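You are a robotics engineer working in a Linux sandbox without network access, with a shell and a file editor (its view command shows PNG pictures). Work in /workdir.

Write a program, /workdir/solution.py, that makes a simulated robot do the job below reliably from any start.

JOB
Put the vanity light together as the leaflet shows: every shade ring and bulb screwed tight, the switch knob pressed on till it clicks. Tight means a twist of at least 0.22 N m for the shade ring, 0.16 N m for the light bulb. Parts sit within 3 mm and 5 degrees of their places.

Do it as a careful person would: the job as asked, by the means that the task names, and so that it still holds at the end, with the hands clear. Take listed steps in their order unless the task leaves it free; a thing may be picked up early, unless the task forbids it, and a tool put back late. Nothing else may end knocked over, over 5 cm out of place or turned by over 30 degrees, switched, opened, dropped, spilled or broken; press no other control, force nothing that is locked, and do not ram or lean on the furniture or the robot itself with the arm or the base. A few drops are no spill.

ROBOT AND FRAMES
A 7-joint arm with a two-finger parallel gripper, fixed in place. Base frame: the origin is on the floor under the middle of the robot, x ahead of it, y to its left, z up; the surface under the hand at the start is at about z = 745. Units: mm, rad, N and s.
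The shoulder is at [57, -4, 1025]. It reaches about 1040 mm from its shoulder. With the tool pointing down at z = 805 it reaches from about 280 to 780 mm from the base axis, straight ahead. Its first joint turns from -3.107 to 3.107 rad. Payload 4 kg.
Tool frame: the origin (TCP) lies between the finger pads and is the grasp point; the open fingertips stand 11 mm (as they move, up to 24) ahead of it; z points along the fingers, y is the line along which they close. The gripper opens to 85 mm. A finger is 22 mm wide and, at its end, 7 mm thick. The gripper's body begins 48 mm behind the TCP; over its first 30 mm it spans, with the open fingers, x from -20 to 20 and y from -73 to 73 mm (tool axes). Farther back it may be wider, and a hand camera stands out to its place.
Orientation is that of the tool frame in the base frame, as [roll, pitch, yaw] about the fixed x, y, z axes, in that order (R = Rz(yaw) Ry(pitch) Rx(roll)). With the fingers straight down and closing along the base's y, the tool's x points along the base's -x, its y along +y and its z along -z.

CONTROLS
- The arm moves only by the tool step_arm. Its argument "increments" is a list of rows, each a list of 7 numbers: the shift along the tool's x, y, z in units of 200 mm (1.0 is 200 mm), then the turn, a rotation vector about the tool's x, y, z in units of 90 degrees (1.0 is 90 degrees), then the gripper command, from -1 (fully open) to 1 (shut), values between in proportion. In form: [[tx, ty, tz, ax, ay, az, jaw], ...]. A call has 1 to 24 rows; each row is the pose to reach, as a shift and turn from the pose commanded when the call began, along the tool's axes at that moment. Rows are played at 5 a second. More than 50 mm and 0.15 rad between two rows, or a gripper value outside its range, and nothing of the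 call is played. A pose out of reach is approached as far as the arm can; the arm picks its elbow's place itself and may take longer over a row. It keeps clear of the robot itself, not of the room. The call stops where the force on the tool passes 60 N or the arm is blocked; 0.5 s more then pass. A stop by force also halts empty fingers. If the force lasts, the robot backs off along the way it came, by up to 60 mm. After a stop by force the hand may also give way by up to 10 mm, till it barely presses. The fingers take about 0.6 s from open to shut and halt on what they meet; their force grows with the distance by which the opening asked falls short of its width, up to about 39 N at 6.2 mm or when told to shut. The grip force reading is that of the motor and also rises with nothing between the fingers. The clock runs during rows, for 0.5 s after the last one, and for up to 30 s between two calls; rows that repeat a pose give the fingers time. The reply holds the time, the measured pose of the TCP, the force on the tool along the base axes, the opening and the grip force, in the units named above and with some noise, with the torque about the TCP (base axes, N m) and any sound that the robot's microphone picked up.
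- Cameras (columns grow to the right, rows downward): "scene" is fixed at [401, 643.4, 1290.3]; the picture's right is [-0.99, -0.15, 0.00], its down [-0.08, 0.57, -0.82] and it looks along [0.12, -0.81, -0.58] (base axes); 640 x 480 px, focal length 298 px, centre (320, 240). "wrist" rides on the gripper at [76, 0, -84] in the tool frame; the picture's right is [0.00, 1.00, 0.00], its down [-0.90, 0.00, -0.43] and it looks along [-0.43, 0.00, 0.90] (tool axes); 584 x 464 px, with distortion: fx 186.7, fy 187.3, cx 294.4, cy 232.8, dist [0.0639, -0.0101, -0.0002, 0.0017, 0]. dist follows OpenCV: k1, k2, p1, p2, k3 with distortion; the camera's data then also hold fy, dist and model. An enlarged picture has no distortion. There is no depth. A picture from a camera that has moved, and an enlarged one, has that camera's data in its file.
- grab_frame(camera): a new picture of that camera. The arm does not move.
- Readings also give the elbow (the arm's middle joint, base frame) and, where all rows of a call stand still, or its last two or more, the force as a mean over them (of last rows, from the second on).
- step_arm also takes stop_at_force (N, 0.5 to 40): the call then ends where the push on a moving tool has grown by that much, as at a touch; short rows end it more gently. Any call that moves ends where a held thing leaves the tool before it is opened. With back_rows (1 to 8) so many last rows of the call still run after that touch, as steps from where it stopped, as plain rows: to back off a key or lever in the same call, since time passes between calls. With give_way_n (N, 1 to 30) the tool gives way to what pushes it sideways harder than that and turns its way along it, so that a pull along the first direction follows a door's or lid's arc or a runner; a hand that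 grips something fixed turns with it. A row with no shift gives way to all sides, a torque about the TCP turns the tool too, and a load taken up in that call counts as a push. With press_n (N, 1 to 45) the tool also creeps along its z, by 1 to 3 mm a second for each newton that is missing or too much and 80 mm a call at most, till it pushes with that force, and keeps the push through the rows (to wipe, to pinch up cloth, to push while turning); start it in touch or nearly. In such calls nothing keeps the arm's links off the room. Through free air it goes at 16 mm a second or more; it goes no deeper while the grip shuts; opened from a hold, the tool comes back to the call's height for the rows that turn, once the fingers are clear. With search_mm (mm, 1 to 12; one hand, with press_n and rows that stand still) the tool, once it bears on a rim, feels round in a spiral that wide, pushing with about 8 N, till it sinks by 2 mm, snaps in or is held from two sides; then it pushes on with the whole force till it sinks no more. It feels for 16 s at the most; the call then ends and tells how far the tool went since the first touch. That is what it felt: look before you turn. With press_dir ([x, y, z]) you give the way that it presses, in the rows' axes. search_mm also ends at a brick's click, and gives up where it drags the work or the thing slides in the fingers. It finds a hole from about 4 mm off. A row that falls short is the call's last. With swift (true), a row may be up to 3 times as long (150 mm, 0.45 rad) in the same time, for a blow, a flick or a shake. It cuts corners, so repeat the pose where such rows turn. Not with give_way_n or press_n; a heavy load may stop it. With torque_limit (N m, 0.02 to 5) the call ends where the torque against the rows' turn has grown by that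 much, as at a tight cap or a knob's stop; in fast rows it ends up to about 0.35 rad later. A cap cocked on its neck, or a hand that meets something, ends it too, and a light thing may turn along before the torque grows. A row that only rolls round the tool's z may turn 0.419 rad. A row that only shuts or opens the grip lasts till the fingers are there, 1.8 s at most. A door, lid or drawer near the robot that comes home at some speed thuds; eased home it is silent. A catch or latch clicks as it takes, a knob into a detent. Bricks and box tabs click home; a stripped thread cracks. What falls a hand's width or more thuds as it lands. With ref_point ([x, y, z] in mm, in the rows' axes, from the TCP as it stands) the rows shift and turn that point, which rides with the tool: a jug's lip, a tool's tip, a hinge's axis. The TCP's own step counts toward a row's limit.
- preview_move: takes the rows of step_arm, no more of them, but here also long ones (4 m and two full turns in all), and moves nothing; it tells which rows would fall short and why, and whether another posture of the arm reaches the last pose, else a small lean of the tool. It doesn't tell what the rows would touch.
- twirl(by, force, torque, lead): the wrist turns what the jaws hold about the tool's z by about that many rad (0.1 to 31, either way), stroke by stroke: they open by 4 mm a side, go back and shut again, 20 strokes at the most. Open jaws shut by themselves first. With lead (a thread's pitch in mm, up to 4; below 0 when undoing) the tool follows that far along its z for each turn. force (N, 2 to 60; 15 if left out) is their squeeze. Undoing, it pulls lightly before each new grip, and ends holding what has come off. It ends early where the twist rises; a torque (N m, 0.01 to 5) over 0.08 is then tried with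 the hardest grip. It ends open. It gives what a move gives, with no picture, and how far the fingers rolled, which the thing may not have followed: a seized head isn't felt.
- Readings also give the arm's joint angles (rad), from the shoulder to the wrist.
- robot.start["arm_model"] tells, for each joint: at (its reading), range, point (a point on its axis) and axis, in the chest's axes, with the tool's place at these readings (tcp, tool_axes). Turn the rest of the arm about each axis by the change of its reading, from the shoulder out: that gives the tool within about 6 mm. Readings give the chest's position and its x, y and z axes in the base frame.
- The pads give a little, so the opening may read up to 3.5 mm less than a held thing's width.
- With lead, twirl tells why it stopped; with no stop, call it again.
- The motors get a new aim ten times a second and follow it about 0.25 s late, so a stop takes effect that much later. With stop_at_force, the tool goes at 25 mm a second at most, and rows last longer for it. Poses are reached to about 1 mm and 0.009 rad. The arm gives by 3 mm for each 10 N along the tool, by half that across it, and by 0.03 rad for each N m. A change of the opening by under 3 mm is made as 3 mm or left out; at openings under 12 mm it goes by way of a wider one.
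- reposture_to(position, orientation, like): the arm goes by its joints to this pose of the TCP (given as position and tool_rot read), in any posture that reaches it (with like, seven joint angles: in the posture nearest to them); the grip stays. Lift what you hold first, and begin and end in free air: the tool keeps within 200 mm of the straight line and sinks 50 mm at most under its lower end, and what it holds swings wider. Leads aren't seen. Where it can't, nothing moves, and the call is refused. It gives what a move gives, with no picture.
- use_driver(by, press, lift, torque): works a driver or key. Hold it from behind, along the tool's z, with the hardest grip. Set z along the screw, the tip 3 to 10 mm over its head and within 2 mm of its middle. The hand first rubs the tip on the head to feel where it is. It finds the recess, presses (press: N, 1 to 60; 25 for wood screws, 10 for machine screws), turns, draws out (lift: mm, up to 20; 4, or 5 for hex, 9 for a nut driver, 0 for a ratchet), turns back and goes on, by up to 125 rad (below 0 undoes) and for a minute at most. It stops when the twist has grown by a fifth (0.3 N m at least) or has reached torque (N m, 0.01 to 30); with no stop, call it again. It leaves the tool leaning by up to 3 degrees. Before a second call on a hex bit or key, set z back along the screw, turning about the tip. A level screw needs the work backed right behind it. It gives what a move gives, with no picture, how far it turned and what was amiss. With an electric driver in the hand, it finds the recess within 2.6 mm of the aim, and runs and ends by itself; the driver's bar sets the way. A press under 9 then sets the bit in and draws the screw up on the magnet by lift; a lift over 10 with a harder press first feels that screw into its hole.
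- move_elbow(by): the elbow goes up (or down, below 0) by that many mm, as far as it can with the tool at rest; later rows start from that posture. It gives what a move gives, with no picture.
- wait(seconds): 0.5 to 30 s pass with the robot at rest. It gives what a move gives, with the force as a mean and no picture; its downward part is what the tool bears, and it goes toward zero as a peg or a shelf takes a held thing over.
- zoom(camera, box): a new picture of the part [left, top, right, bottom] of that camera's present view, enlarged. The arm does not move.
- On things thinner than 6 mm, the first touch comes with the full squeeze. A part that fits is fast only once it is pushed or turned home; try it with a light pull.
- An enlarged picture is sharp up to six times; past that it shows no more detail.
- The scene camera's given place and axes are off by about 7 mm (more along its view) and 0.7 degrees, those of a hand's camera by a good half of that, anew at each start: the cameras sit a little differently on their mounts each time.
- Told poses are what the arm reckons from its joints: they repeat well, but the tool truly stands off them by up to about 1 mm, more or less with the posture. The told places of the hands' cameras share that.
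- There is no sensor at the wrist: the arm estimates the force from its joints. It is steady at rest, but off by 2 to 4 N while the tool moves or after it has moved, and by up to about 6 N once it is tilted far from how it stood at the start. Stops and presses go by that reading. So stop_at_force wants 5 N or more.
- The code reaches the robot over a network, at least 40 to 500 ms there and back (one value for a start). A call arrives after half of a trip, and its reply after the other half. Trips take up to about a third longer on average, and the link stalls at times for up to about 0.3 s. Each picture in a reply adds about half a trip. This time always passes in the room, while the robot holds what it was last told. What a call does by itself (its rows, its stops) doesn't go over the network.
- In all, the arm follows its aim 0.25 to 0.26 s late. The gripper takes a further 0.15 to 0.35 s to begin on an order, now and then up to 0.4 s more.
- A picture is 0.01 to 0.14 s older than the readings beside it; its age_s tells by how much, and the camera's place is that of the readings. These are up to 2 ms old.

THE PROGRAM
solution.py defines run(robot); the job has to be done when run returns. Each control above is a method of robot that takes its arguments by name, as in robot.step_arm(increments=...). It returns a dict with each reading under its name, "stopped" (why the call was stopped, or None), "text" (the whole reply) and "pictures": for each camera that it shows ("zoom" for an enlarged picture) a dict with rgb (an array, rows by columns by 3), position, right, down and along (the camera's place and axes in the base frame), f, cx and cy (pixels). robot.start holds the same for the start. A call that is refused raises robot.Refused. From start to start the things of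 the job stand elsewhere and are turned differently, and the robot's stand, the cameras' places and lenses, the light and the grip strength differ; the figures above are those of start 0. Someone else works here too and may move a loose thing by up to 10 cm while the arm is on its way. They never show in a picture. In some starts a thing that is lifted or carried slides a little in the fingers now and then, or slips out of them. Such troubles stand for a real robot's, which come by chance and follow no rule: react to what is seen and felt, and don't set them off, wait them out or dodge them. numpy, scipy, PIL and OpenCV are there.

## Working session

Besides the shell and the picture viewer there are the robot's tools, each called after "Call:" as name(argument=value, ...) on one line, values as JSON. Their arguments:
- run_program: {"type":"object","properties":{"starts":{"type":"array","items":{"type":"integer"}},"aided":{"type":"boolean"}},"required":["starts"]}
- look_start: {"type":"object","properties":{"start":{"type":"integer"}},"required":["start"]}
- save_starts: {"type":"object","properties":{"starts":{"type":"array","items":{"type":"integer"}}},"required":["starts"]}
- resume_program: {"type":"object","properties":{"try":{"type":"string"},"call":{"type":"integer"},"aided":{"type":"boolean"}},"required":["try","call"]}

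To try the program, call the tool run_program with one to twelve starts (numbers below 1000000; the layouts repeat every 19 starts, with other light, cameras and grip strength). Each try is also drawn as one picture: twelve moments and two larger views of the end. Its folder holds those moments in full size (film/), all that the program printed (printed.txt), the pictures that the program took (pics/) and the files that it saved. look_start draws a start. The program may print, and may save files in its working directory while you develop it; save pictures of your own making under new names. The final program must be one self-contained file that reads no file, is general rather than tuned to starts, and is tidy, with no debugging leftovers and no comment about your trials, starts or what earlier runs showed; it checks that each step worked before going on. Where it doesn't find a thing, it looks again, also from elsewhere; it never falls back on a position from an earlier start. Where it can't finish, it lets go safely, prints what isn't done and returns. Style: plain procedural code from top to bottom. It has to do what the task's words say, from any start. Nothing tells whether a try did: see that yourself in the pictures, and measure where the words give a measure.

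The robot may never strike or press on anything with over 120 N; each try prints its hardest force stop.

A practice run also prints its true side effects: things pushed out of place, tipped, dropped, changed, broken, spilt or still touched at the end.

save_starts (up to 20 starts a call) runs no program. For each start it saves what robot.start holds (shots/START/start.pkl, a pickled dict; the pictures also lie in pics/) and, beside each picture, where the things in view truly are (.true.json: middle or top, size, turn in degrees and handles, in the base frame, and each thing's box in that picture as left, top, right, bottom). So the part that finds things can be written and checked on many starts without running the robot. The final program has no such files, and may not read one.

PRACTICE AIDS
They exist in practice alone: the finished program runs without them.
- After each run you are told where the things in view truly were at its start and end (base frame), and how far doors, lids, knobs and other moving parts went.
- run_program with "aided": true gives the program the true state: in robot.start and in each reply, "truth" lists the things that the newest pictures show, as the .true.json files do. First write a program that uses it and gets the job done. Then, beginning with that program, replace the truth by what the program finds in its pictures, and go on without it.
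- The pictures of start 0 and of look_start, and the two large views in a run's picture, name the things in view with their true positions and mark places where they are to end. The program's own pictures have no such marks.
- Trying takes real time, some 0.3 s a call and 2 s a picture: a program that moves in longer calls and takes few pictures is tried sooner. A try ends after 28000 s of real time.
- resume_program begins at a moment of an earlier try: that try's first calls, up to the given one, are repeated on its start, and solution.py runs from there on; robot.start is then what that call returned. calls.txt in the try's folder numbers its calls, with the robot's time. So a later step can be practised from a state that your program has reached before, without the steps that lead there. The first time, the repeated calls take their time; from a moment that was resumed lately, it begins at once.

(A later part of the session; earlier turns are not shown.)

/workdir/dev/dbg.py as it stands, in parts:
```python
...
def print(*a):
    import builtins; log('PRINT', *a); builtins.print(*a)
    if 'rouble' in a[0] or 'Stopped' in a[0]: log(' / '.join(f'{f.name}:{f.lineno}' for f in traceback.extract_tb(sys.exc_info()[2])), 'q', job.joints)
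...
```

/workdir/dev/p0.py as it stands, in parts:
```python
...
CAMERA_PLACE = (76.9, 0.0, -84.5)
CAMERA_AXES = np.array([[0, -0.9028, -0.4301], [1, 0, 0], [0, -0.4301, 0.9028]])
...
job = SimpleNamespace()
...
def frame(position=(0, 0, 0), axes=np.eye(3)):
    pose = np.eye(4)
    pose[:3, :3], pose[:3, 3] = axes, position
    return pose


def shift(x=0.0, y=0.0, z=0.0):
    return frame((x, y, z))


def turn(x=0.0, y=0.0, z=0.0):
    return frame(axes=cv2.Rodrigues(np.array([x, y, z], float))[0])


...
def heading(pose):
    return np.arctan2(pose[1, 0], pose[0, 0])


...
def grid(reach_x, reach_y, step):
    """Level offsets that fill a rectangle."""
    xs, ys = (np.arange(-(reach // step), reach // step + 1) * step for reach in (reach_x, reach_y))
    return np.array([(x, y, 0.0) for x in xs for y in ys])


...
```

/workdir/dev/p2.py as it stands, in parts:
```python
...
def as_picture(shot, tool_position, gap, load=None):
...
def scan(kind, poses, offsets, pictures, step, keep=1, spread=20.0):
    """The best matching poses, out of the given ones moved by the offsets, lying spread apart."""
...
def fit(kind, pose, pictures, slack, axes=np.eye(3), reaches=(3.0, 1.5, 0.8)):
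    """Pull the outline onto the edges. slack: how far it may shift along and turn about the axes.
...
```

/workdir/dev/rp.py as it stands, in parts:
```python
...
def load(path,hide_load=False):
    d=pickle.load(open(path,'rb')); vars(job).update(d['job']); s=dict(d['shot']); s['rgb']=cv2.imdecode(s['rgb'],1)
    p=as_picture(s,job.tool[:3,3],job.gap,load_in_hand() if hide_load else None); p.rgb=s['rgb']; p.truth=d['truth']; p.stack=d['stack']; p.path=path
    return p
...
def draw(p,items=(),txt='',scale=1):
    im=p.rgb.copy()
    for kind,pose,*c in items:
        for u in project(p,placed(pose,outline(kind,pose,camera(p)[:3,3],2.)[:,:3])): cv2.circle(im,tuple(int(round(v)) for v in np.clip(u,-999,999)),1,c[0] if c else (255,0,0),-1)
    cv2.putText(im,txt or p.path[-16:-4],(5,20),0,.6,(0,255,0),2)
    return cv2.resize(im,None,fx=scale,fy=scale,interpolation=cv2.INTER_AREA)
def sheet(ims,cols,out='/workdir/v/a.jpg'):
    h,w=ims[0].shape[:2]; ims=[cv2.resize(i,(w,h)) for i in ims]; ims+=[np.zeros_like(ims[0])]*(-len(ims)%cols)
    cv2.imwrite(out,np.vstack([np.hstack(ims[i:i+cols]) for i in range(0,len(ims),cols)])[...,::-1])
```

Call:
run_program(starts=[200,201,202,203,204,205,206,207,208,209])

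```text
start 200: the program ran to its end; ended at 1391 s after 490 calls; force stops 0; side effects: none; picture: runs/035_start200/film.png
truly, at the start (base frame, mm): lamp bar middle [615.0, 220.0, 781.0], turned -90.0 degrees; glass shade middle [805.0, 596.0, 775.0], turned -16.0 degrees; glass shade middle [526.0, 645.0, 775.0], turned -76.0 degrees; glass shade middle [480.0, -184.0, 775.0], turned 85.0 degrees; shade ring middle [492.0, 387.0, 760.0], turned -53.0 degrees; light bulb middle [486.0, 159.0, 790.0], turned -96.0 degrees; shade ring middle [413.0, 307.0, 760.0], turned -100.0 degrees; light bulb middle [390.0, -3.0, 765.0], turned 49.0 degrees; shade ring middle [503.0, 284.0, 760.0], turned -148.0 degrees; light bulb middle [732.0, -90.0, 765.0], turned -28.0 degrees; switch knob middle [393.0, 61.0, 756.0], turned -143.0 degrees; bulb holder middle [477.0, 85.0, 756.0], turned -96.0 degrees
truly, at the end (base frame, mm): lamp bar middle [614.0, 220.0, 781.0], turned -90.0 degrees; glass shade middle [615.0, 220.0, 809.0], turned -30.0 degrees; glass shade middle [614.0, 380.0, 809.0], turned -90.0 degrees; glass shade middle [615.0, 60.0, 809.0], turned 90.0 degrees; shade ring middle [614.0, 380.0, 797.0], turned -51.0 degrees; light bulb middle [614.0, 220.0, 835.0], turned -90.0 degrees; shade ring middle [614.0, 220.0, 797.0], turned -143.0 degrees; light bulb middle [614.0, 380.0, 835.0], turned 91.0 degrees; shade ring middle [614.0, 60.0, 797.0], turned 178.0 degrees; light bulb middle [614.0, 60.0, 835.0], turned -48.0 degrees; switch knob middle [614.0, -32.0, 783.0], turned -173.0 degrees; bulb holder middle [477.0, 85.0, 756.0], turned -96.0 degrees
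Tightened a ring to 0.86 N m.
Tightened a ring to 0.69 N m.
Tightened a ring to 0.65 N m.
Tightened a bulb to 1.23 N m.
Tightened a bulb to 1.35 N m.
Tightened a bulb to 1.38 N m.
The vanity light is assembled.

start 201: the program ran to its end; ended at 1344 s after 479 calls; force stops 0; side effects: none; picture: runs/035_start201/film.png
truly, at the start (base frame, mm): lamp bar middle [492.0, 378.0, 781.0], turned -45.0 degrees; glass shade middle [439.0, 751.0, 775.0], turned -175.0 degrees; glass shade middle [194.0, 643.0, 775.0], turned 152.0 degrees; glass shade middle [652.0, -13.0, 775.0], turned -62.0 degrees; shade ring middle [451.0, 107.0, 760.0], turned 133.0 degrees; light bulb middle [360.0, 196.0, 765.0], turned -102.0 degrees; shade ring middle [214.0, 360.0, 760.0], turned -63.0 degrees; light bulb middle [482.0, 193.0, 790.0], turned -40.0 degrees; shade ring middle [322.0, 316.0, 760.0], turned 41.0 degrees; light bulb middle [811.0, 163.0, 765.0], turned -97.0 degrees; switch knob middle [745.0, 272.0, 756.0], turned 60.0 degrees
truly, at the end (base frame, mm): lamp bar middle [490.0, 378.0, 781.0], turned -45.0 degrees; glass shade middle [490.0, 378.0, 809.0], turned -165.0 degrees; glass shade middle [378.0, 492.0, 809.0], turned 135.0 degrees; glass shade middle [604.0, 266.0, 809.0], turned -45.0 degrees; shade ring middle [603.0, 265.0, 797.0], turned 107.0 degrees; light bulb middle [377.0, 492.0, 835.0], turned 112.0 degrees; shade ring middle [377.0, 492.0, 797.0], turned -95.0 degrees; light bulb middle [603.0, 265.0, 835.0], turned -45.0 degrees; shade ring middle [490.0, 378.0, 797.0], turned 17.0 degrees; light bulb middle [490.0, 378.0, 835.0], turned -60.0 degrees; switch knob middle [668.0, 200.0, 783.0], turned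 61.0 degrees; bulb holder middle [482.0, 193.0, 756.0], turned -40.0 degrees
Trouble: the fingers met something on their way to the shade.
Tightened a ring to 0.63 N m.
Tightened a ring to 0.60 N m.
Tightened a ring to 0.75 N m.
Tightened a bulb to 0.82 N m.
Tightened a bulb to 1.07 N m.
Tightened a bulb to 0.99 N m.
The vanity light is assembled.

start 202: the program ran to its end; ended at 1341 s after 504 calls; force stops 0; side effects: none; picture: runs/035_start202/film.png
truly, at the start (base frame, mm): lamp bar middle [565.0, 270.0, 781.0], turned -90.0 degrees; glass shade middle [732.0, 686.0, 775.0], turned 4.0 degrees; glass shade middle [477.0, 737.0, 775.0], turned 9.0 degrees; glass shade middle [534.0, -134.0, 775.0], turned -127.0 degrees; shade ring middle [451.0, 521.0, 760.0], turned 145.0 degrees; light bulb middle [347.0, 212.0, 765.0], turned -33.0 degrees; shade ring middle [372.0, 431.0, 760.0], turned 140.0 degrees; light bulb middle [410.0, 140.0, 790.0], turned -90.0 degrees; shade ring middle [381.0, 327.0, 760.0], turned 133.0 degrees; light bulb middle [788.0, 33.0, 765.0], turned 97.0 degrees; switch knob middle [472.0, 141.0, 756.0], turned 61.0 degrees; bulb holder middle [410.0, 140.0, 756.0], turned -90.0 degrees; leaflet middle [800.0, 325.0, 878.0], turned -91.0 degrees
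truly, at the end (base frame, mm): lamp bar middle [565.0, 270.0, 781.0], turned -90.0 degrees; glass shade middle [566.0, 270.0, 809.0], turned -30.0 degrees; glass shade middle [565.0, 430.0, 809.0], turned -30.0 degrees; glass shade middle [565.0, 109.0, 809.0], turned -90.0 degrees; shade ring middle [566.0, 430.0, 797.0], turned 127.0 degrees; light bulb middle [566.0, 430.0, 835.0], turned 163.0 degrees; shade ring middle [565.0, 110.0, 797.0], turned 100.0 degrees; light bulb middle [565.0, 110.0, 835.0], turned -105.0 degrees; shade ring middle [565.0, 270.0, 797.0], turned 90.0 degrees; light bulb middle [565.0, 270.0, 835.0], turned 122.0 degrees; switch knob middle [565.0, 18.0, 783.0], turned 47.0 degrees; bulb holder middle [410.0, 140.0, 756.0], turned -90.0 degrees; leaflet middle [800.0, 325.0, 878.0], turned -91.0 degrees
Tightened a ring to 0.62 N m.
Tightened a ring to 0.54 N m.
Tightened a ring to 0.57 N m.
Tightened a bulb to 0.96 N m.
Tightened a bulb to 0.98 N m.
Tightened a bulb to 0.99 N m.
The vanity light is assembled.

start 203: the program ran to its end; ended at 1398 s after 470 calls; force stops 0; side effects: none; picture: runs/035_start203/film.png
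truly, at the start (base frame, mm): lamp bar middle [659.0, 120.0, 781.0], turned -90.0 degrees; glass shade middle [871.0, 478.0, 775.0], turned 9.0 degrees; glass shade middle [535.0, 527.0, 775.0], turned 59.0 degrees; glass shade middle [531.0, -299.0, 775.0], turned -103.0 degrees; shade ring middle [517.0, 173.0, 760.0], turned 93.0 degrees; light bulb middle [400.0, -91.0, 762.0], turned 177.0 degrees; shade ring middle [464.0, 248.0, 760.0], turned 10.0 degrees; light bulb middle [586.0, -167.0, 765.0], turned -62.0 degrees; shade ring middle [764.0, 52.0, 760.0], turned -175.0 degrees; light bulb middle [417.0, 36.0, 765.0], turned -154.0 degrees; switch knob middle [848.0, -151.0, 756.0], turned 29.0 degrees; bulb holder middle [510.0, -10.0, 756.0], turned -90.0 degrees
truly, at the end (base frame, mm): lamp bar middle [659.0, 120.0, 781.0], turned -90.0 degrees; glass shade middle [659.0, 120.0, 809.0], turned -30.0 degrees; glass shade middle [659.0, 281.0, 809.0], turned 30.0 degrees; glass shade middle [658.0, -40.0, 809.0], turned -90.0 degrees; shade ring middle [659.0, 120.0, 797.0], turned 50.0 degrees; light bulb middle [659.0, 280.0, 835.0], turned 145.0 degrees; shade ring middle [659.0, 280.0, 797.0], turned 6.0 degrees; light bulb middle [658.0, -40.0, 835.0], turned -81.0 degrees; shade ring middle [658.0, -40.0, 797.0], turned 151.0 degrees; light bulb middle [659.0, 120.0, 835.0], turned -112.0 degrees; switch knob middle [658.0, -132.0, 783.0], turned 75.0 degrees; bulb holder middle [510.0, -10.0, 756.0], turned -90.0 degrees
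Tightened a ring to 0.52 N m.
Tightened a ring to 0.42 N m.
Tightened a ring to 0.54 N m.
Tightened a bulb to 0.66 N m.
Tightened a bulb to 0.81 N m.
Tightened a bulb to 0.92 N m.
The vanity light is assembled.

start 204: the program ran to its end; ended at 1307 s after 502 calls; force stops 0; side effects: none; picture: runs/035_start204/film.png
truly, at the start (base frame, mm): lamp bar middle [615.0, 220.0, 781.0], turned -90.0 degrees; glass shade middle [643.0, 672.0, 775.0], turned -86.0 degrees; glass shade middle [449.0, 617.0, 775.0], turned 82.0 degrees; glass shade middle [461.0, -156.0, 775.0], turned 177.0 degrees; shade ring middle [492.0, 389.0, 760.0], turned -25.0 degrees; light bulb middle [740.0, 185.0, 765.0], turned 65.0 degrees; shade ring middle [413.0, 410.0, 760.0], turned -149.0 degrees; light bulb middle [433.0, 192.0, 790.0], turned -105.0 degrees; shade ring middle [472.0, -23.0, 760.0], turned 51.0 degrees; light bulb middle [685.0, -106.0, 765.0], turned 126.0 degrees; switch knob middle [671.0, -189.0, 756.0], turned -118.0 degrees; bulb holder middle [433.0, 192.0, 756.0], turned -105.0 degrees
truly, at the end (base frame, mm): lamp bar middle [615.0, 220.0, 781.0], turned -90.0 degrees; glass shade middle [614.0, 220.0, 809.0], turned -150.0 degrees; glass shade middle [615.0, 380.0, 809.0], turned 90.0 degrees; glass shade middle [615.0, 60.0, 809.0], turned -150.0 degrees; shade ring middle [615.0, 220.0, 797.0], turned -61.0 degrees; light bulb middle [615.0, 60.0, 835.0], turned -87.0 degrees; shade ring middle [615.0, 380.0, 797.0], turned -167.0 degrees; light bulb middle [615.0, 220.0, 835.0], turned -105.0 degrees; shade ring middle [615.0, 60.0, 797.0], turned 54.0 degrees; light bulb middle [615.0, 380.0, 835.0], turned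 100.0 degrees; switch knob middle [614.0, -32.0, 783.0], turned -112.0 degrees; bulb holder middle [433.0, 192.0, 756.0], turned -105.0 degrees
Tightened a ring to 0.55 N m.
Tightened a ring to 0.64 N m.
Tightened a ring to 0.60 N m.
Tightened a bulb to 1.40 N m.
Tightened a bulb to 1.21 N m.
Tightened a bulb to 1.30 N m.
The vanity light is assembled.

start 205: the program ran to its end; ended at 1349 s after 520 calls; force stops 0; side effects: none; picture: runs/035_start205/film.png
truly, at the start (base frame, mm): lamp bar middle [615.0, 170.0, 781.0], turned -90.0 degrees; glass shade middle [726.0, 642.0, 775.0], turned 143.0 degrees; glass shade middle [470.0, 454.0, 775.0], turned -82.0 degrees; glass shade middle [419.0, -167.0, 775.0], turned -92.0 degrees; shade ring middle [484.0, 262.0, 760.0], turned 47.0 degrees; light bulb middle [713.0, 185.0, 765.0], turned 161.0 degrees; shade ring middle [384.0, 115.0, 760.0], turned -56.0 degrees; light bulb middle [728.0, -149.0, 765.0], turned 173.0 degrees; shade ring middle [387.0, -3.0, 760.0], turned -120.0 degrees; light bulb middle [489.0, 3.0, 790.0], turned -91.0 degrees; switch knob middle [624.0, -178.0, 756.0], turned -171.0 degrees; bulb holder middle [489.0, 78.0, 756.0], turned -91.0 degrees
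truly, at the end (base frame, mm): lamp bar middle [614.0, 170.0, 781.0], turned -90.0 degrees; glass shade middle [616.0, 170.0, 809.0], turned 90.0 degrees; glass shade middle [614.0, 330.0, 809.0], turned -89.0 degrees; glass shade middle [615.0, 11.0, 809.0], turned -90.0 degrees; shade ring middle [614.0, 330.0, 797.0], turned 41.0 degrees; light bulb middle [614.0, 170.0, 835.0], turned -162.0 degrees; shade ring middle [614.0, 170.0, 797.0], turned -62.0 degrees; light bulb middle [614.0, 330.0, 835.0], turned 89.0 degrees; shade ring middle [615.0, 10.0, 797.0], turned -142.0 degrees; light bulb middle [615.0, 10.0, 835.0], turned -90.0 degrees; switch knob middle [615.0, -82.0, 783.0], turned -158.0 degrees; bulb holder middle [489.0, 78.0, 756.0], turned -91.0 degrees
Tightened a ring to 0.64 N m.
Tightened a ring to 0.66 N m.
Tightened a ring to 0.59 N m.
Tightened a bulb to 1.00 N m.
Tightened a bulb to 1.05 N m.
Tightened a bulb to 1.00 N m.
The vanity light is assembled.

start 206: the program ran to its end; ended at 1452 s after 544 calls; force stops 0; side effects: none; picture: runs/035_start206/film.png
truly, at the start (base frame, mm): lamp bar middle [565.0, 170.0, 781.0], turned -90.0 degrees; glass shade middle [794.0, 601.0, 775.0], turned 29.0 degrees; glass shade middle [527.0, 597.0, 775.0], turned -103.0 degrees; glass shade middle [375.0, -191.0, 775.0], turned 58.0 degrees; shade ring middle [418.0, 432.0, 760.0], turned 89.0 degrees; light bulb middle [357.0, 27.0, 765.0], turned 35.0 degrees; shade ring middle [433.0, 240.0, 760.0], turned -5.0 degrees; light bulb middle [690.0, 145.0, 765.0], turned -12.0 degrees; shade ring middle [405.0, 360.0, 760.0], turned 82.0 degrees; light bulb middle [776.0, -50.0, 765.0], turned -41.0 degrees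; switch knob middle [672.0, -273.0, 756.0], turned 101.0 degrees; bulb holder middle [410.0, 40.0, 756.0], turned -90.0 degrees
truly, at the end (base frame, mm): lamp bar middle [565.0, 169.0, 781.0], turned -90.0 degrees; glass shade middle [565.0, 170.0, 809.0], turned -30.0 degrees; glass shade middle [565.0, 329.0, 809.0], turned -150.0 degrees; glass shade middle [565.0, 10.0, 809.0], turned 90.0 degrees; shade ring middle [565.0, 169.0, 797.0], turned 45.0 degrees; light bulb middle [565.0, 329.0, 835.0], turned 112.0 degrees; shade ring middle [565.0, 9.0, 797.0], turned -60.0 degrees; light bulb middle [565.0, 9.0, 835.0], turned 104.0 degrees; shade ring middle [565.0, 329.0, 797.0], turned 52.0 degrees; light bulb middle [565.0, 169.0, 835.0], turned 150.0 degrees; switch knob middle [565.0, -83.0, 783.0], turned 114.0 degrees; bulb holder middle [410.0, 40.0, 756.0], turned -90.0 degrees; leaflet middle [825.0, 266.0, 878.0], turned -93.0 degrees
Tightened a ring to 0.51 N m.
Tightened a ring to 0.58 N m.
Tightened a ring to 0.57 N m.
Tightened a bulb to 0.86 N m.
Tightened a bulb to 0.90 N m.
Trouble: the bulb slipped out of the fingers.
Tightened a bulb to 0.95 N m.
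The vanity light is assembled.

start 207: the program ran to its end; ended at 1516 s after 556 calls; force stops 0; side effects: none; picture: runs/035_start207/film.png
truly, at the start (base frame, mm): lamp bar middle [657.0, 129.0, 781.0], turned -85.0 degrees; glass shade middle [809.0, 507.0, 775.0], turned -2.0 degrees; glass shade middle [566.0, 571.0, 775.0], turned 79.0 degrees; glass shade middle [442.0, -251.0, 775.0], turned 153.0 degrees; shade ring middle [428.0, 419.0, 760.0], turned 148.0 degrees; light bulb middle [384.0, -46.0, 765.0], turned -18.0 degrees; shade ring middle [511.0, 419.0, 760.0], turned -109.0 degrees; light bulb middle [341.0, 80.0, 762.0], turned -149.0 degrees; shade ring middle [518.0, 173.0, 760.0], turned 30.0 degrees; light bulb middle [435.0, 315.0, 765.0], turned -176.0 degrees; switch knob middle [630.0, -287.0, 756.0], turned 28.0 degrees; bulb holder middle [460.0, -10.0, 756.0], turned -90.0 degrees; leaflet middle [877.0, 138.0, 878.0], turned -94.0 degrees
truly, at the end (base frame, mm): lamp bar middle [656.0, 125.0, 781.0], turned -85.0 degrees; glass shade middle [657.0, 125.0, 809.0], turned -84.0 degrees; glass shade middle [642.0, 285.0, 809.0], turned 35.0 degrees; glass shade middle [670.0, -35.0, 809.0], turned 169.0 degrees; shade ring middle [642.0, 285.0, 797.0], turned 99.0 degrees; light bulb middle [670.0, -34.0, 835.0], turned -134.0 degrees; shade ring middle [670.0, -34.0, 797.0], turned -165.0 degrees; light bulb middle [656.0, 125.0, 835.0], turned 164.0 degrees; shade ring middle [656.0, 125.0, 797.0], turned -9.0 degrees; light bulb middle [642.0, 285.0, 835.0], turned 160.0 degrees; bulb holder middle [460.0, -10.0, 756.0], turned -90.0 degrees; leaflet middle [877.0, 138.0, 878.0], turned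 -94.0 degrees
Trouble: the shade cannot be made out in the fingers.
Trouble: the shade cannot be made out in the fingers.
Trouble: the shade cannot be made out in the fingers.
Trouble: the shade cannot be aimed.
Trouble: the fingers did not close on the ring (gap 0.0).
Tightened a ring to 0.63 N m.
Trouble: the ring slipped out of the fingers.
Tightened a ring to 0.67 N m.
Tightened a ring to 0.82 N m.
Tightened a bulb to 1.03 N m.
Tightened a bulb to 1.16 N m.
Tightened a bulb to 1.19 N m.
The vanity light is assembled.

start 208: the program ran to its end; ended at 1599 s after 505 calls; force stops 0; side effects: none; picture: runs/035_start208/film.png
truly, at the start (base frame, mm): lamp bar middle [565.0, 220.0, 781.0], turned -90.0 degrees; glass shade middle [672.0, 627.0, 775.0], turned 179.0 degrees; glass shade middle [447.0, 665.0, 775.0], turned 159.0 degrees; glass shade middle [384.0, -137.0, 775.0], turned 144.0 degrees; shade ring middle [393.0, 380.0, 760.0], turned 139.0 degrees; light bulb middle [677.0, -86.0, 765.0], turned -144.0 degrees; shade ring middle [351.0, 496.0, 760.0], turned 83.0 degrees; light bulb middle [430.0, 93.0, 765.0], turned -59.0 degrees; shade ring middle [433.0, 276.0, 760.0], turned 154.0 degrees; light bulb middle [700.0, -201.0, 765.0], turned -143.0 degrees; switch knob middle [619.0, -171.0, 756.0], turned 179.0 degrees; bulb holder middle [377.0, 101.0, 756.0], turned -88.0 degrees
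truly, at the end (base frame, mm): lamp bar middle [565.0, 220.0, 781.0], turned -90.0 degrees; glass shade middle [565.0, 220.0, 809.0], turned 150.0 degrees; glass shade middle [564.0, 381.0, 809.0], turned 150.0 degrees; glass shade middle [565.0, 60.0, 809.0], turned 150.0 degrees; shade ring middle [565.0, 380.0, 797.0], turned 131.0 degrees; light bulb middle [565.0, 220.0, 835.0], turned -51.0 degrees; shade ring middle [565.0, 220.0, 797.0], turned 36.0 degrees; light bulb middle [565.0, 60.0, 835.0], turned 11.0 degrees; shade ring middle [565.0, 60.0, 797.0], turned 93.0 degrees; light bulb middle [565.0, 380.0, 835.0], turned 147.0 degrees; switch knob middle [565.0, -32.0, 783.0], turned -152.0 degrees; bulb holder middle [377.0, 101.0, 756.0], turned -88.0 degrees
Tightened a ring to 0.76 N m.
Tightened a ring to 0.63 N m.
Tightened a ring to 0.55 N m.
Tightened a bulb to 1.11 N m.
Tightened a bulb to 1.01 N m.
Tightened a bulb to 1.03 N m.
The vanity light is assembled.

start 209: the program ran to its end; ended at 1596 s after 546 calls; force stops 0; side effects: none; picture: runs/035_start209/film.png
truly, at the start (base frame, mm): lamp bar middle [659.0, -98.0, 781.0], turned -85.0 degrees; glass shade middle [840.0, 290.0, 775.0], turned -97.0 degrees; glass shade middle [473.0, 276.0, 775.0], turned -100.0 degrees; glass shade middle [432.0, -459.0, 775.0], turned -116.0 degrees; shade ring middle [508.0, 99.0, 760.0], turned 117.0 degrees; light bulb middle [408.0, -48.0, 765.0], turned 119.0 degrees; shade ring middle [714.0, 250.0, 760.0], turned 103.0 degrees; light bulb middle [400.0, -259.0, 765.0], turned -26.0 degrees; shade ring middle [510.0, -28.0, 760.0], turned 11.0 degrees; light bulb middle [589.0, -509.0, 765.0], turned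 -137.0 degrees; switch knob middle [654.0, -454.0, 756.0], turned -162.0 degrees
truly, at the end (base frame, mm): lamp bar middle [659.0, -98.0, 781.0], turned -85.0 degrees; glass shade middle [658.0, -98.0, 809.0], turned -85.0 degrees; glass shade middle [645.0, 62.0, 809.0], turned -145.0 degrees; glass shade middle [674.0, -257.0, 809.0], turned -85.0 degrees; shade ring middle [659.0, -98.0, 797.0], turned 100.0 degrees; light bulb middle [645.0, 62.0, 835.0], turned 50.0 degrees; shade ring middle [673.0, -257.0, 797.0], turned 47.0 degrees; light bulb middle [659.0, -98.0, 835.0], turned 111.0 degrees; shade ring middle [645.0, 62.0, 797.0], turned 18.0 degrees; light bulb middle [673.0, -257.0, 835.0], turned -153.0 degrees; switch knob middle [681.0, -349.0, 783.0], turned -157.0 degrees; bulb holder middle [460.0, -210.0, 756.0], turned -90.0 degrees; leaflet middle [911.0, -43.0, 878.0], turned -86.0 degrees
Tightened a ring to 0.38 N m.
Tightened a ring to 0.44 N m.
Tightened a ring to 0.45 N m.
Tightened a bulb to 0.60 N m.
Tightened a bulb to 0.47 N m.
Tightened a bulb to 0.48 N m.
The vanity light is assembled.
```

View /workdir/runs/035_start207/film.png

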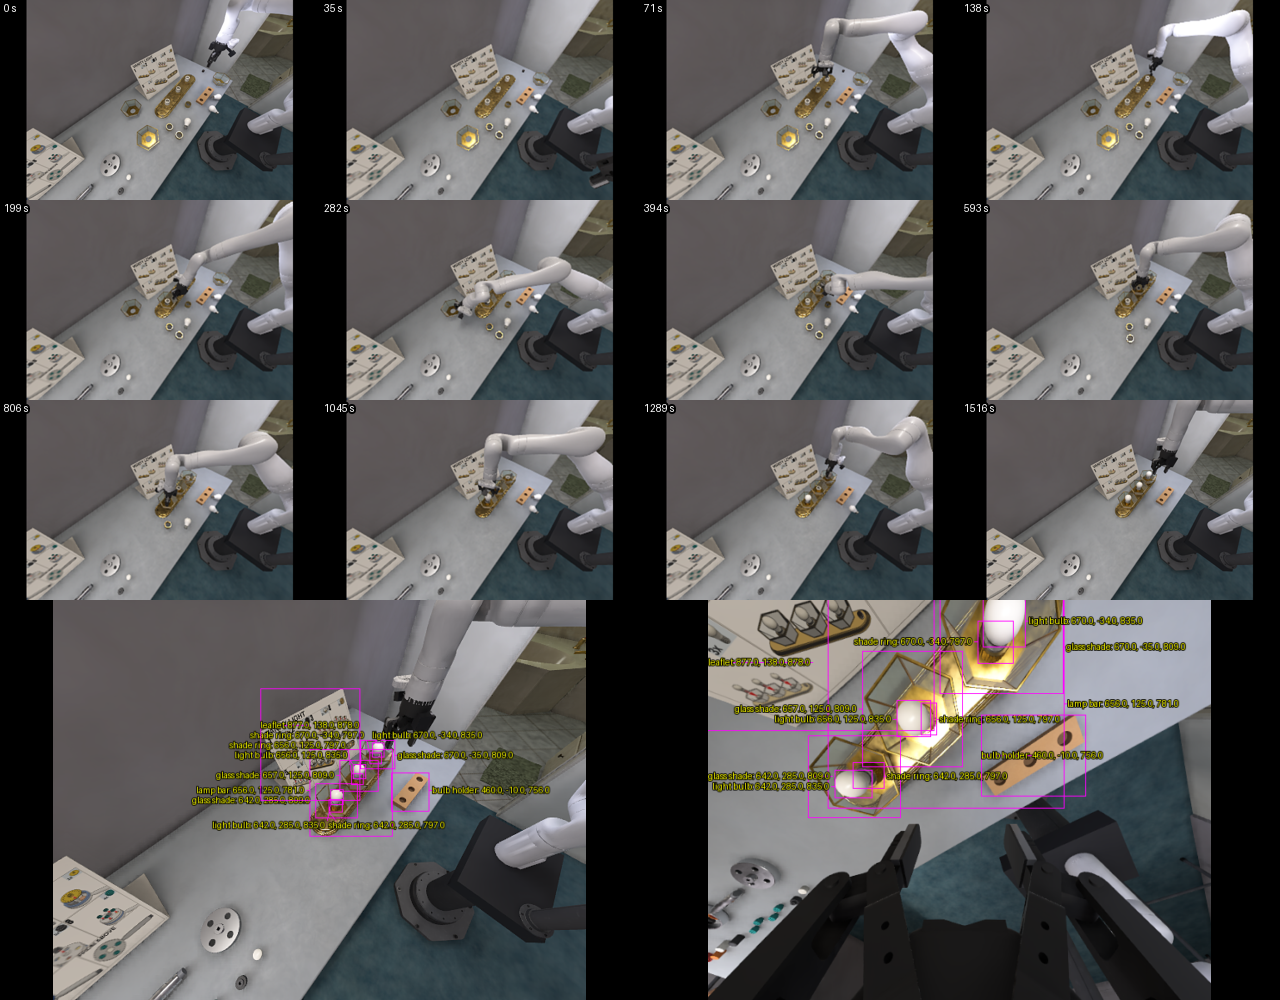

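```bash
cd /workdir; ls runs/035_start207 runs/035_start207/pics | head -30; sed -n 84,200p runs/035_start207/calls.txt | cut -c1-110 | grep -n "zoom" | head -40; head -5 runs/035_start207/calls.txt
```

```text
runs/035_start207:
calls.txt
film
film.png
pics
printed.txt
solution.py

runs/035_start207/pics:
000_scene.json
000_scene.png
000_wrist.json
000_wrist.png
005_zoom.json
005_zoom.png
007_zoom.json
007_zoom.png
010_zoom.json
010_zoom.png
013_zoom.json
013_zoom.png
015_zoom.json
015_zoom.png
018_zoom.json
018_zoom.png
020_zoom.json
020_zoom.png
023_zoom.json
023_zoom.png
025_zoom.json
1:84 154.9 s zoom
4:87 160.2 s zoom
9:92 167.8 s zoom
14:97 173.4 s zoom
22:105 190.6 s zoom
23:106 190.9 s zoom
32:115 205.6 s zoom
35:118 211.8 s zoom
38:121 216.9 s zoom
43:126 222.4 s zoom
51:134 239.9 s zoom
52:135 240.2 s zoom
61:144 255.0 s zoom
64:147 261.1 s zoom
67:150 265.5 s zoom
72:155 273.4 s zoom
81:164 293.3 s zoom
84:167 295.0 s zoom
88:171 297.8 s zoom
98:181 319.2 s zoom
101:184 323.7 s zoom
106:189 332.0 s zoom
109:192 337.4 s zoom
115:198 347.1 s zoom
1 8.7 s reposture_to
2 9.9 s step_arm
3 11.2 s step_arm
4 11.3 s zoom
5 13.7 s step_arm
```

```bash
cd /workdir; python3 - <<'E'
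import glob,cv2,numpy as np
calls=[l.split() for l in open('runs/035_start207/calls.txt')]
z=[(int(c[0]),c[1]) for c in calls if c[-1]=='zoom']
p=sorted(glob.glob('runs/035_start207/pics/*_zoom.png'))
print(len(z),len(p)); print([(a,b) for a,b in z if 150<a<400]); print([c[:2]+[c[-1]] for c in calls if c[-1]=='twirl'])
ims=[]
for (n,t),f in zip(z,p):
    if 150<n<290:
        im=cv2.resize(cv2.imread(f),(320,254),interpolation=cv2.INTER_AREA); cv2.putText(im,f'{n} {t}',(4,18),0,.6,(0,255,0),2); ims.append(im)
ims+=[0*ims[0]]*(-len(ims)%5)
cv2.imwrite('v/a.jpg',np.vstack([np.hstack(ims[i:i+5]) for i in range(0,len(ims),5)]))
E
```

```text
101 101
[(155, '273.4'), (164, '293.3'), (167, '295.0'), (171, '297.8'), (181, '319.2'), (184, '323.7'), (189, '332.0'), (192, '337.4'), (198, '347.1'), (202, '354.6'), (207, '361.7'), (216, '382.1'), (217, '382.4'), (226, '399.2'), (229, '405.6'), (234, '414.3'), (239, '419.9'), (248, '440.6'), (251, '445.3'), (256, '451.2'), (264, '467.6'), (265, '467.9'), (274, '481.2'), (292, '607.1'), (295, '611.4'), (298, '616.7'), (303, '622.4'), (316, '645.5'), (319, '651.0'), (322, '656.2'), (327, '662.0'), (335, '679.5'), (336, '679.8'), (345, '693.3'), (363, '820.6'), (366, '824.7'), (369, '829.5'), (374, '835.1'), (383, '854.5'), (384, '854.8'), (393, '867.9')]
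[['280', '553.8', 'twirl'], ['281', '592.9', 'twirl'], ['351', '765.7', 'twirl'], ['352', '806.2', 'twirl'], ['399', '940.5', 'twirl'], ['400', '979.7', 'twirl'], ['446', '1118.4', 'twirl'], ['447', '1148.6', 'twirl'], ['494', '1289.3', 'twirl'], ['495', '1330.5', 'twirl'], ['542', '1458.8', 'twirl'], ['543', '1498.8', 'twirl']]
```

View /workdir/v/a.jpg

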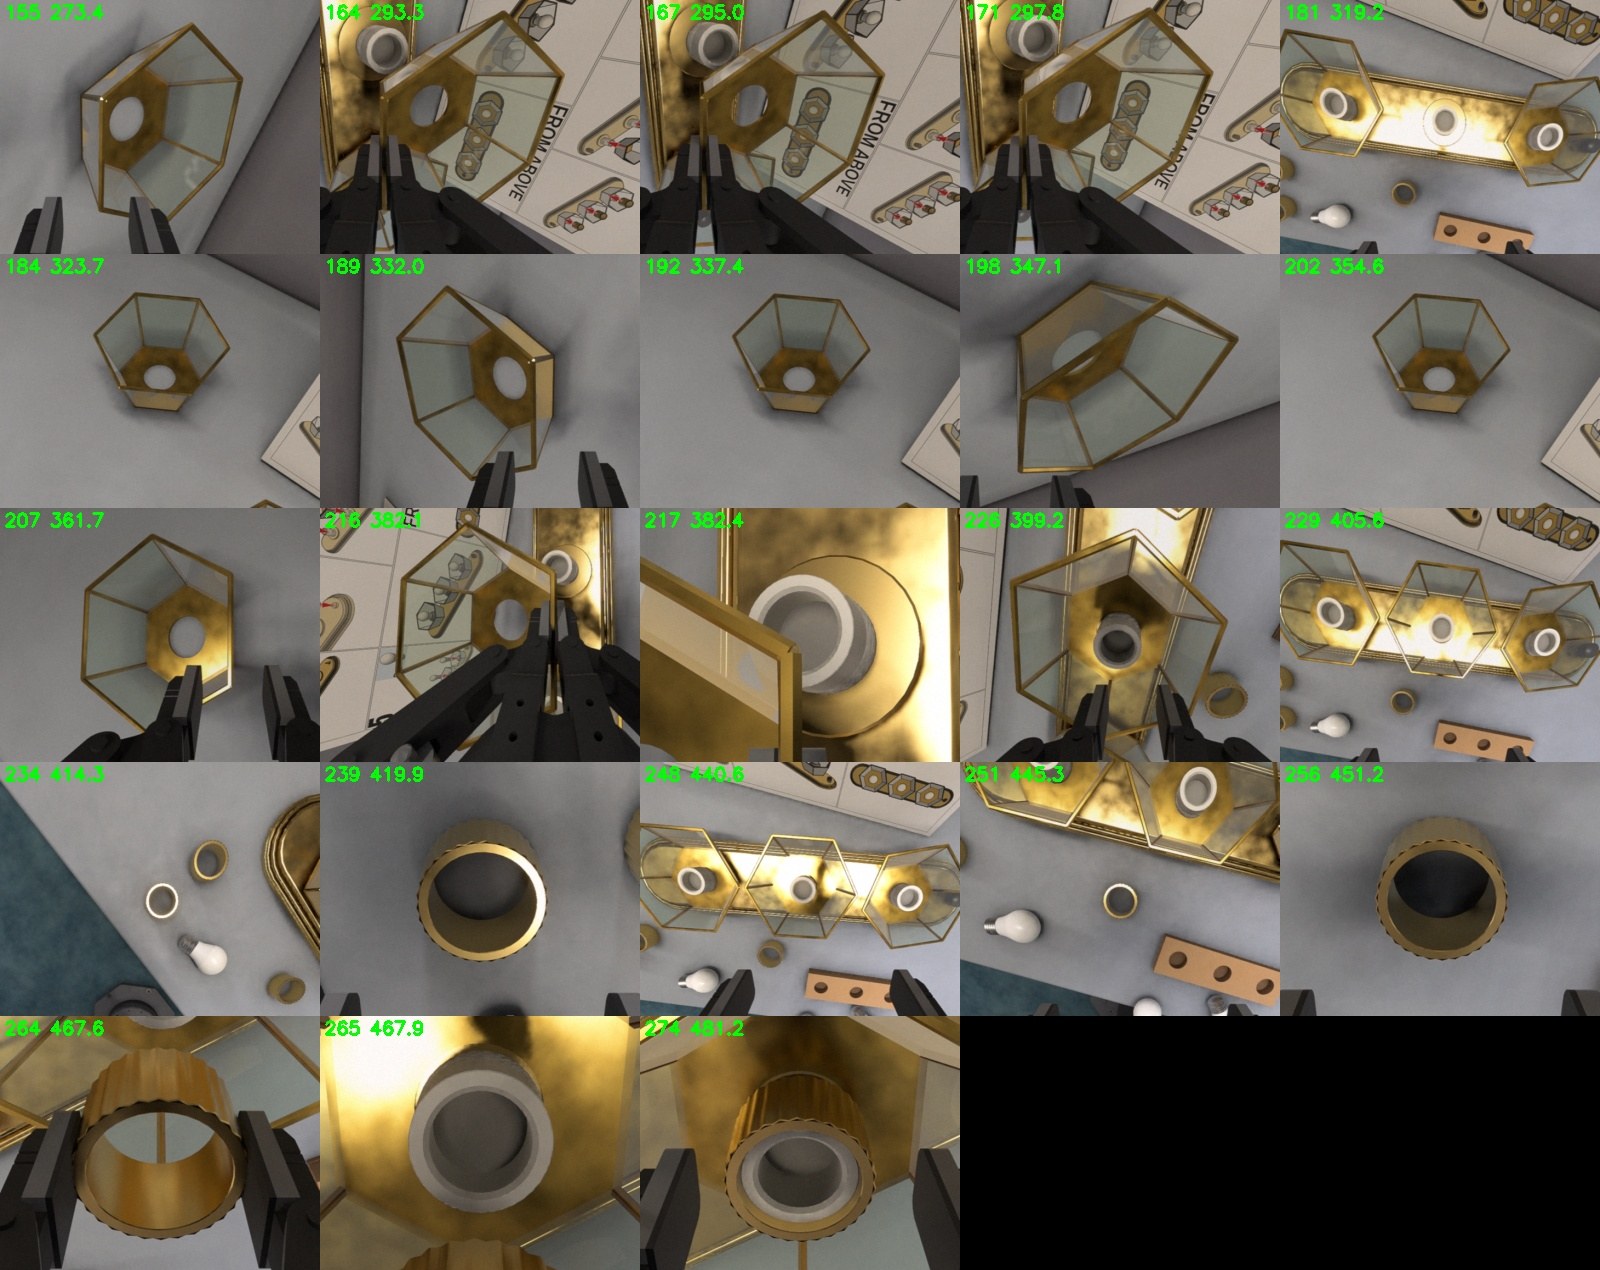

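```bash
cd /workdir; python3 - <<'E'
import glob,cv2,numpy as np
calls=[l.split() for l in open('runs/035_start207/calls.txt')]
z=[(int(c[0]),c[1]) for c in calls if c[-1]=='zoom']
p=sorted(glob.glob('runs/035_start207/pics/*_zoom.png'))
ims=[]
for (n,t),f in zip(z,p):
    if n in (248,292,295,298,303,316,319,322,327,335,336,345,363,366,369,374,383,384,393) or n>393 and len(ims)<20:
        im=cv2.resize(cv2.imread(f),(320,254),interpolation=cv2.INTER_AREA); cv2.putText(im,f'{n} {t}',(4,18),0,.6,(0,255,0),2); ims.append(im)
ims+=[0*ims[0]]*(-len(ims)%5)
cv2.imwrite('v/a.jpg',np.vstack([np.hstack(ims[i:i+5]) for i in range(0,len(ims),5)]))
E
sed -n 303,317p runs/035_start207/calls.txt | tr '\n' ';'
```

```text
303 622.4 s zoom;304 624.1 s step_arm;305 627.8 s step_arm;306 631.6 s step_arm;307 633.5 s step_arm;308 635.3 s step_arm;309 635.5 s preview_move;310 636.8 s step_arm;311 639.0 s wait;312 641.0 s step_arm;313 643.5 s step_arm;314 643.7 s preview_move;315 645.3 s step_arm;316 645.5 s zoom;317 647.0 s preview_move;
```

View /workdir/v/a.jpg

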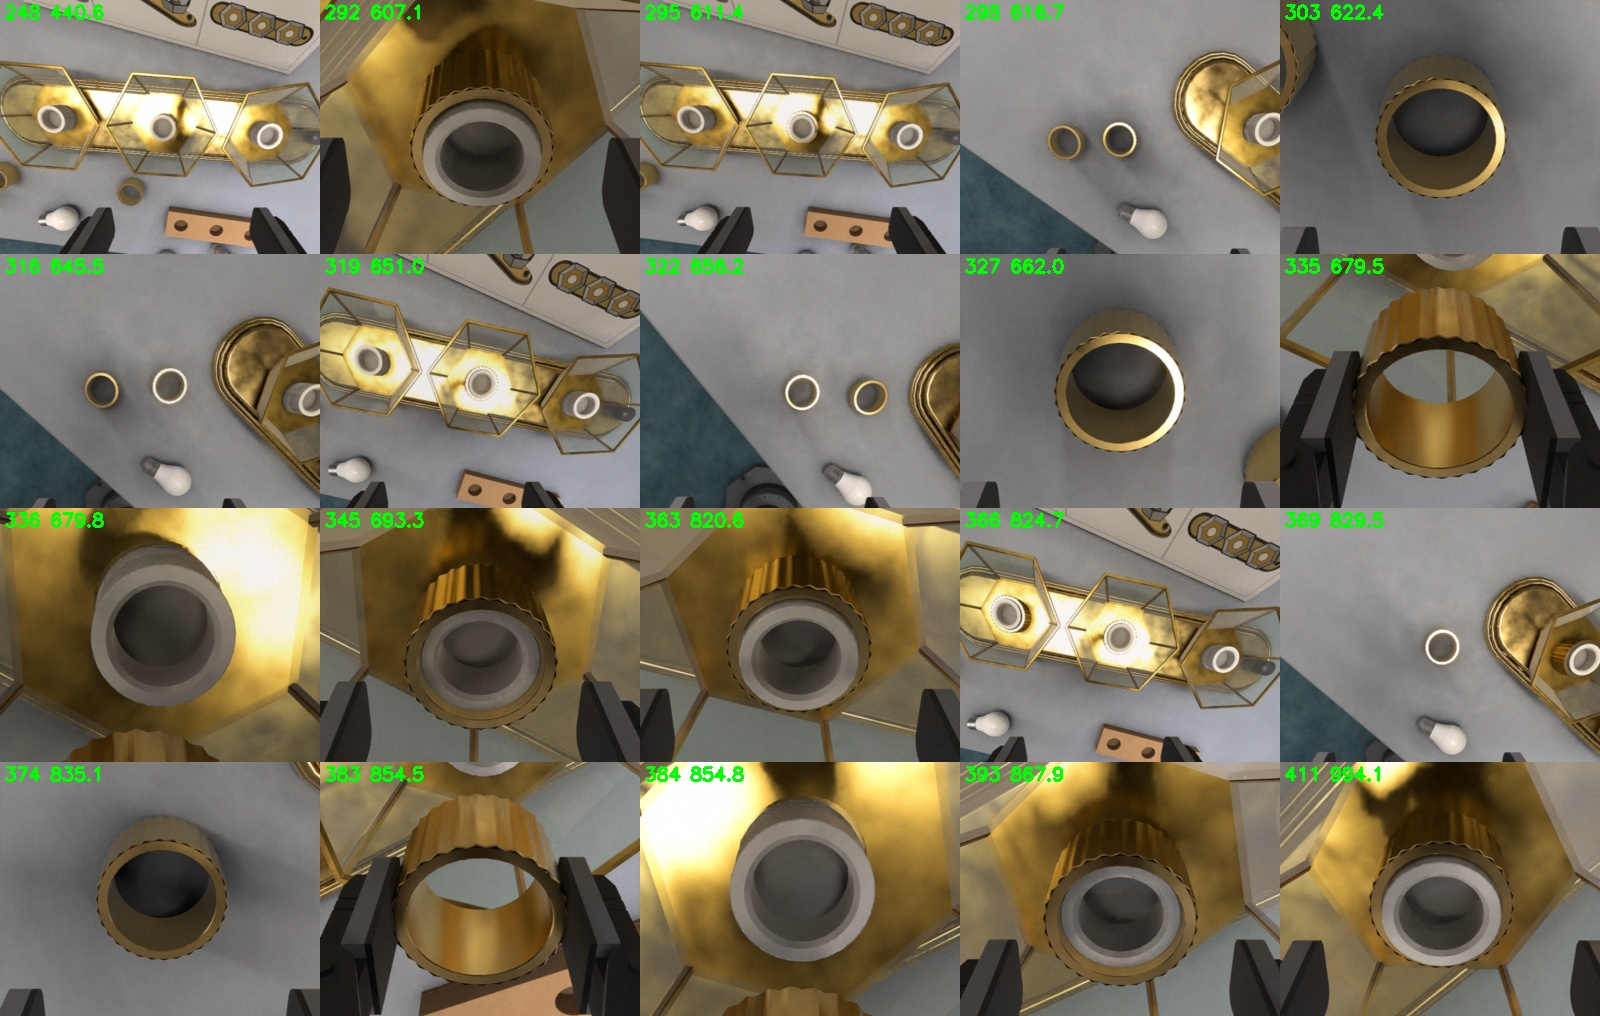

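```bash
cd /workdir; cat > dev/y24.py <<'E'
exec(open('/workdir/dev/rp.py').read())
import json
run='runs/035_start207'
calls=[l.split() for l in open(run+'/calls.txt')]
z=[int(c[0]) for c in calls if c[-1]=='zoom']
P=dict(zip(z,sorted(glob.glob(run+'/pics/*_zoom.png'))))
print(json.load(open(P[181][:-3]+'json')).keys())
job.mount=frame(CAMERA_PLACE,CAMERA_AXES); job.table=745
def pic(n):
    j=json.load(open(P[n][:-3]+'json')); j['rgb']=cv2.imread(P[n])[...,::-1].copy()
    ax=np.column_stack([j['right'],j['down'],j['along']]); R=ax@CAMERA_AXES.T
    p=as_picture(j,np.array(j['position'])-R@np.array(CAMERA_PLACE),85); p.rgb=j['rgb']; p.path=f'{n:012d}.pkl'; return p
bar=shift(657,127,745)@turn(z=radians(-85))
ims=[]
for n in (115,118,144,147,181,229,248,295,319,366,411):
    p=pic(n); out=[]; it=[]
    for k in (-1,0,1):
        home=bar@shift(160*k,0,34)
        seeds=scan('shade',[home@turn(z=y) for y in np.arange(-6,6)*pi/36],grid(10,10,2),[p],2.0,3,4)
        if not seeds: continue
        pose,s=max((fit('shade',q,[p],(3,3,2,.02,.02,.1)) for q in seeds),key=lambda f:f[1])
        out.append((k,round(s,2),(inv(home)@pose)[:3,3].round(1).tolist(),round(np.degrees(heading(inv(home)@pose)),1))); it.append(('shade',pose))
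    print(n,[o for o in out if o[1]>.3]); 
    if n in (115,118,181,229,366,144): ims.append(draw(p,it,str(n)))
sheet(ims,3)
E
python3 dev/y24.py
```

```text
dict_keys(['position', 'right', 'down', 'along', 'f', 'cx', 'cy', 'age_s'])
115 [(-1, 0.64, [-0.3, -1.7, -2.1], -0.2)]
118 [(-1, 0.71, [-1.5, -0.2, -1.2], -0.3)]
144 [(1, 0.64, [-0.5, -2.7, -1.8], -0.5)]
147 [(-1, 0.68, [-1.4, -0.3, -1.2], -0.3), (1, 0.79, [-0.6, -3.2, -3.1], -0.3)]
181 [(-1, 0.7, [2.0, -0.6, -1.5], -0.2), (1, 0.71, [3.7, -2.7, -3.4], 13.5)]
229 [(-1, 0.71, [2.1, -0.5, -1.2], -0.1), (0, 0.64, [2.9, -1.0, -1.1], 0.5), (1, 0.78, [3.6, -2.7, -3.3], 13.5)]
248 [(-1, 0.63, [1.9, -0.4, -1.0], 0.0), (0, 0.58, [2.4, -0.2, -1.2], 0.3), (1, 0.74, [2.7, -2.4, -2.7], 13.5)]
295 [(-1, 0.6, [1.9, -0.4, -1.0], 0.1), (0, 0.62, [2.5, -0.2, -1.2], 0.5), (1, 0.77, [2.7, -2.6, -2.8], 13.6)]
319 [(-1, 0.8, [1.9, -0.9, -1.2], -0.3), (0, 0.71, [2.4, -0.8, -1.4], 0.3), (1, 0.68, [3.8, -2.7, -3.4], 13.6)]
366 [(-1, 0.66, [2.5, -1.0, -1.4], -0.5), (0, 0.71, [2.8, -1.1, -1.7], 0.2), (1, 0.65, [4.0, -2.9, -3.7], 13.5)]
411 []
```

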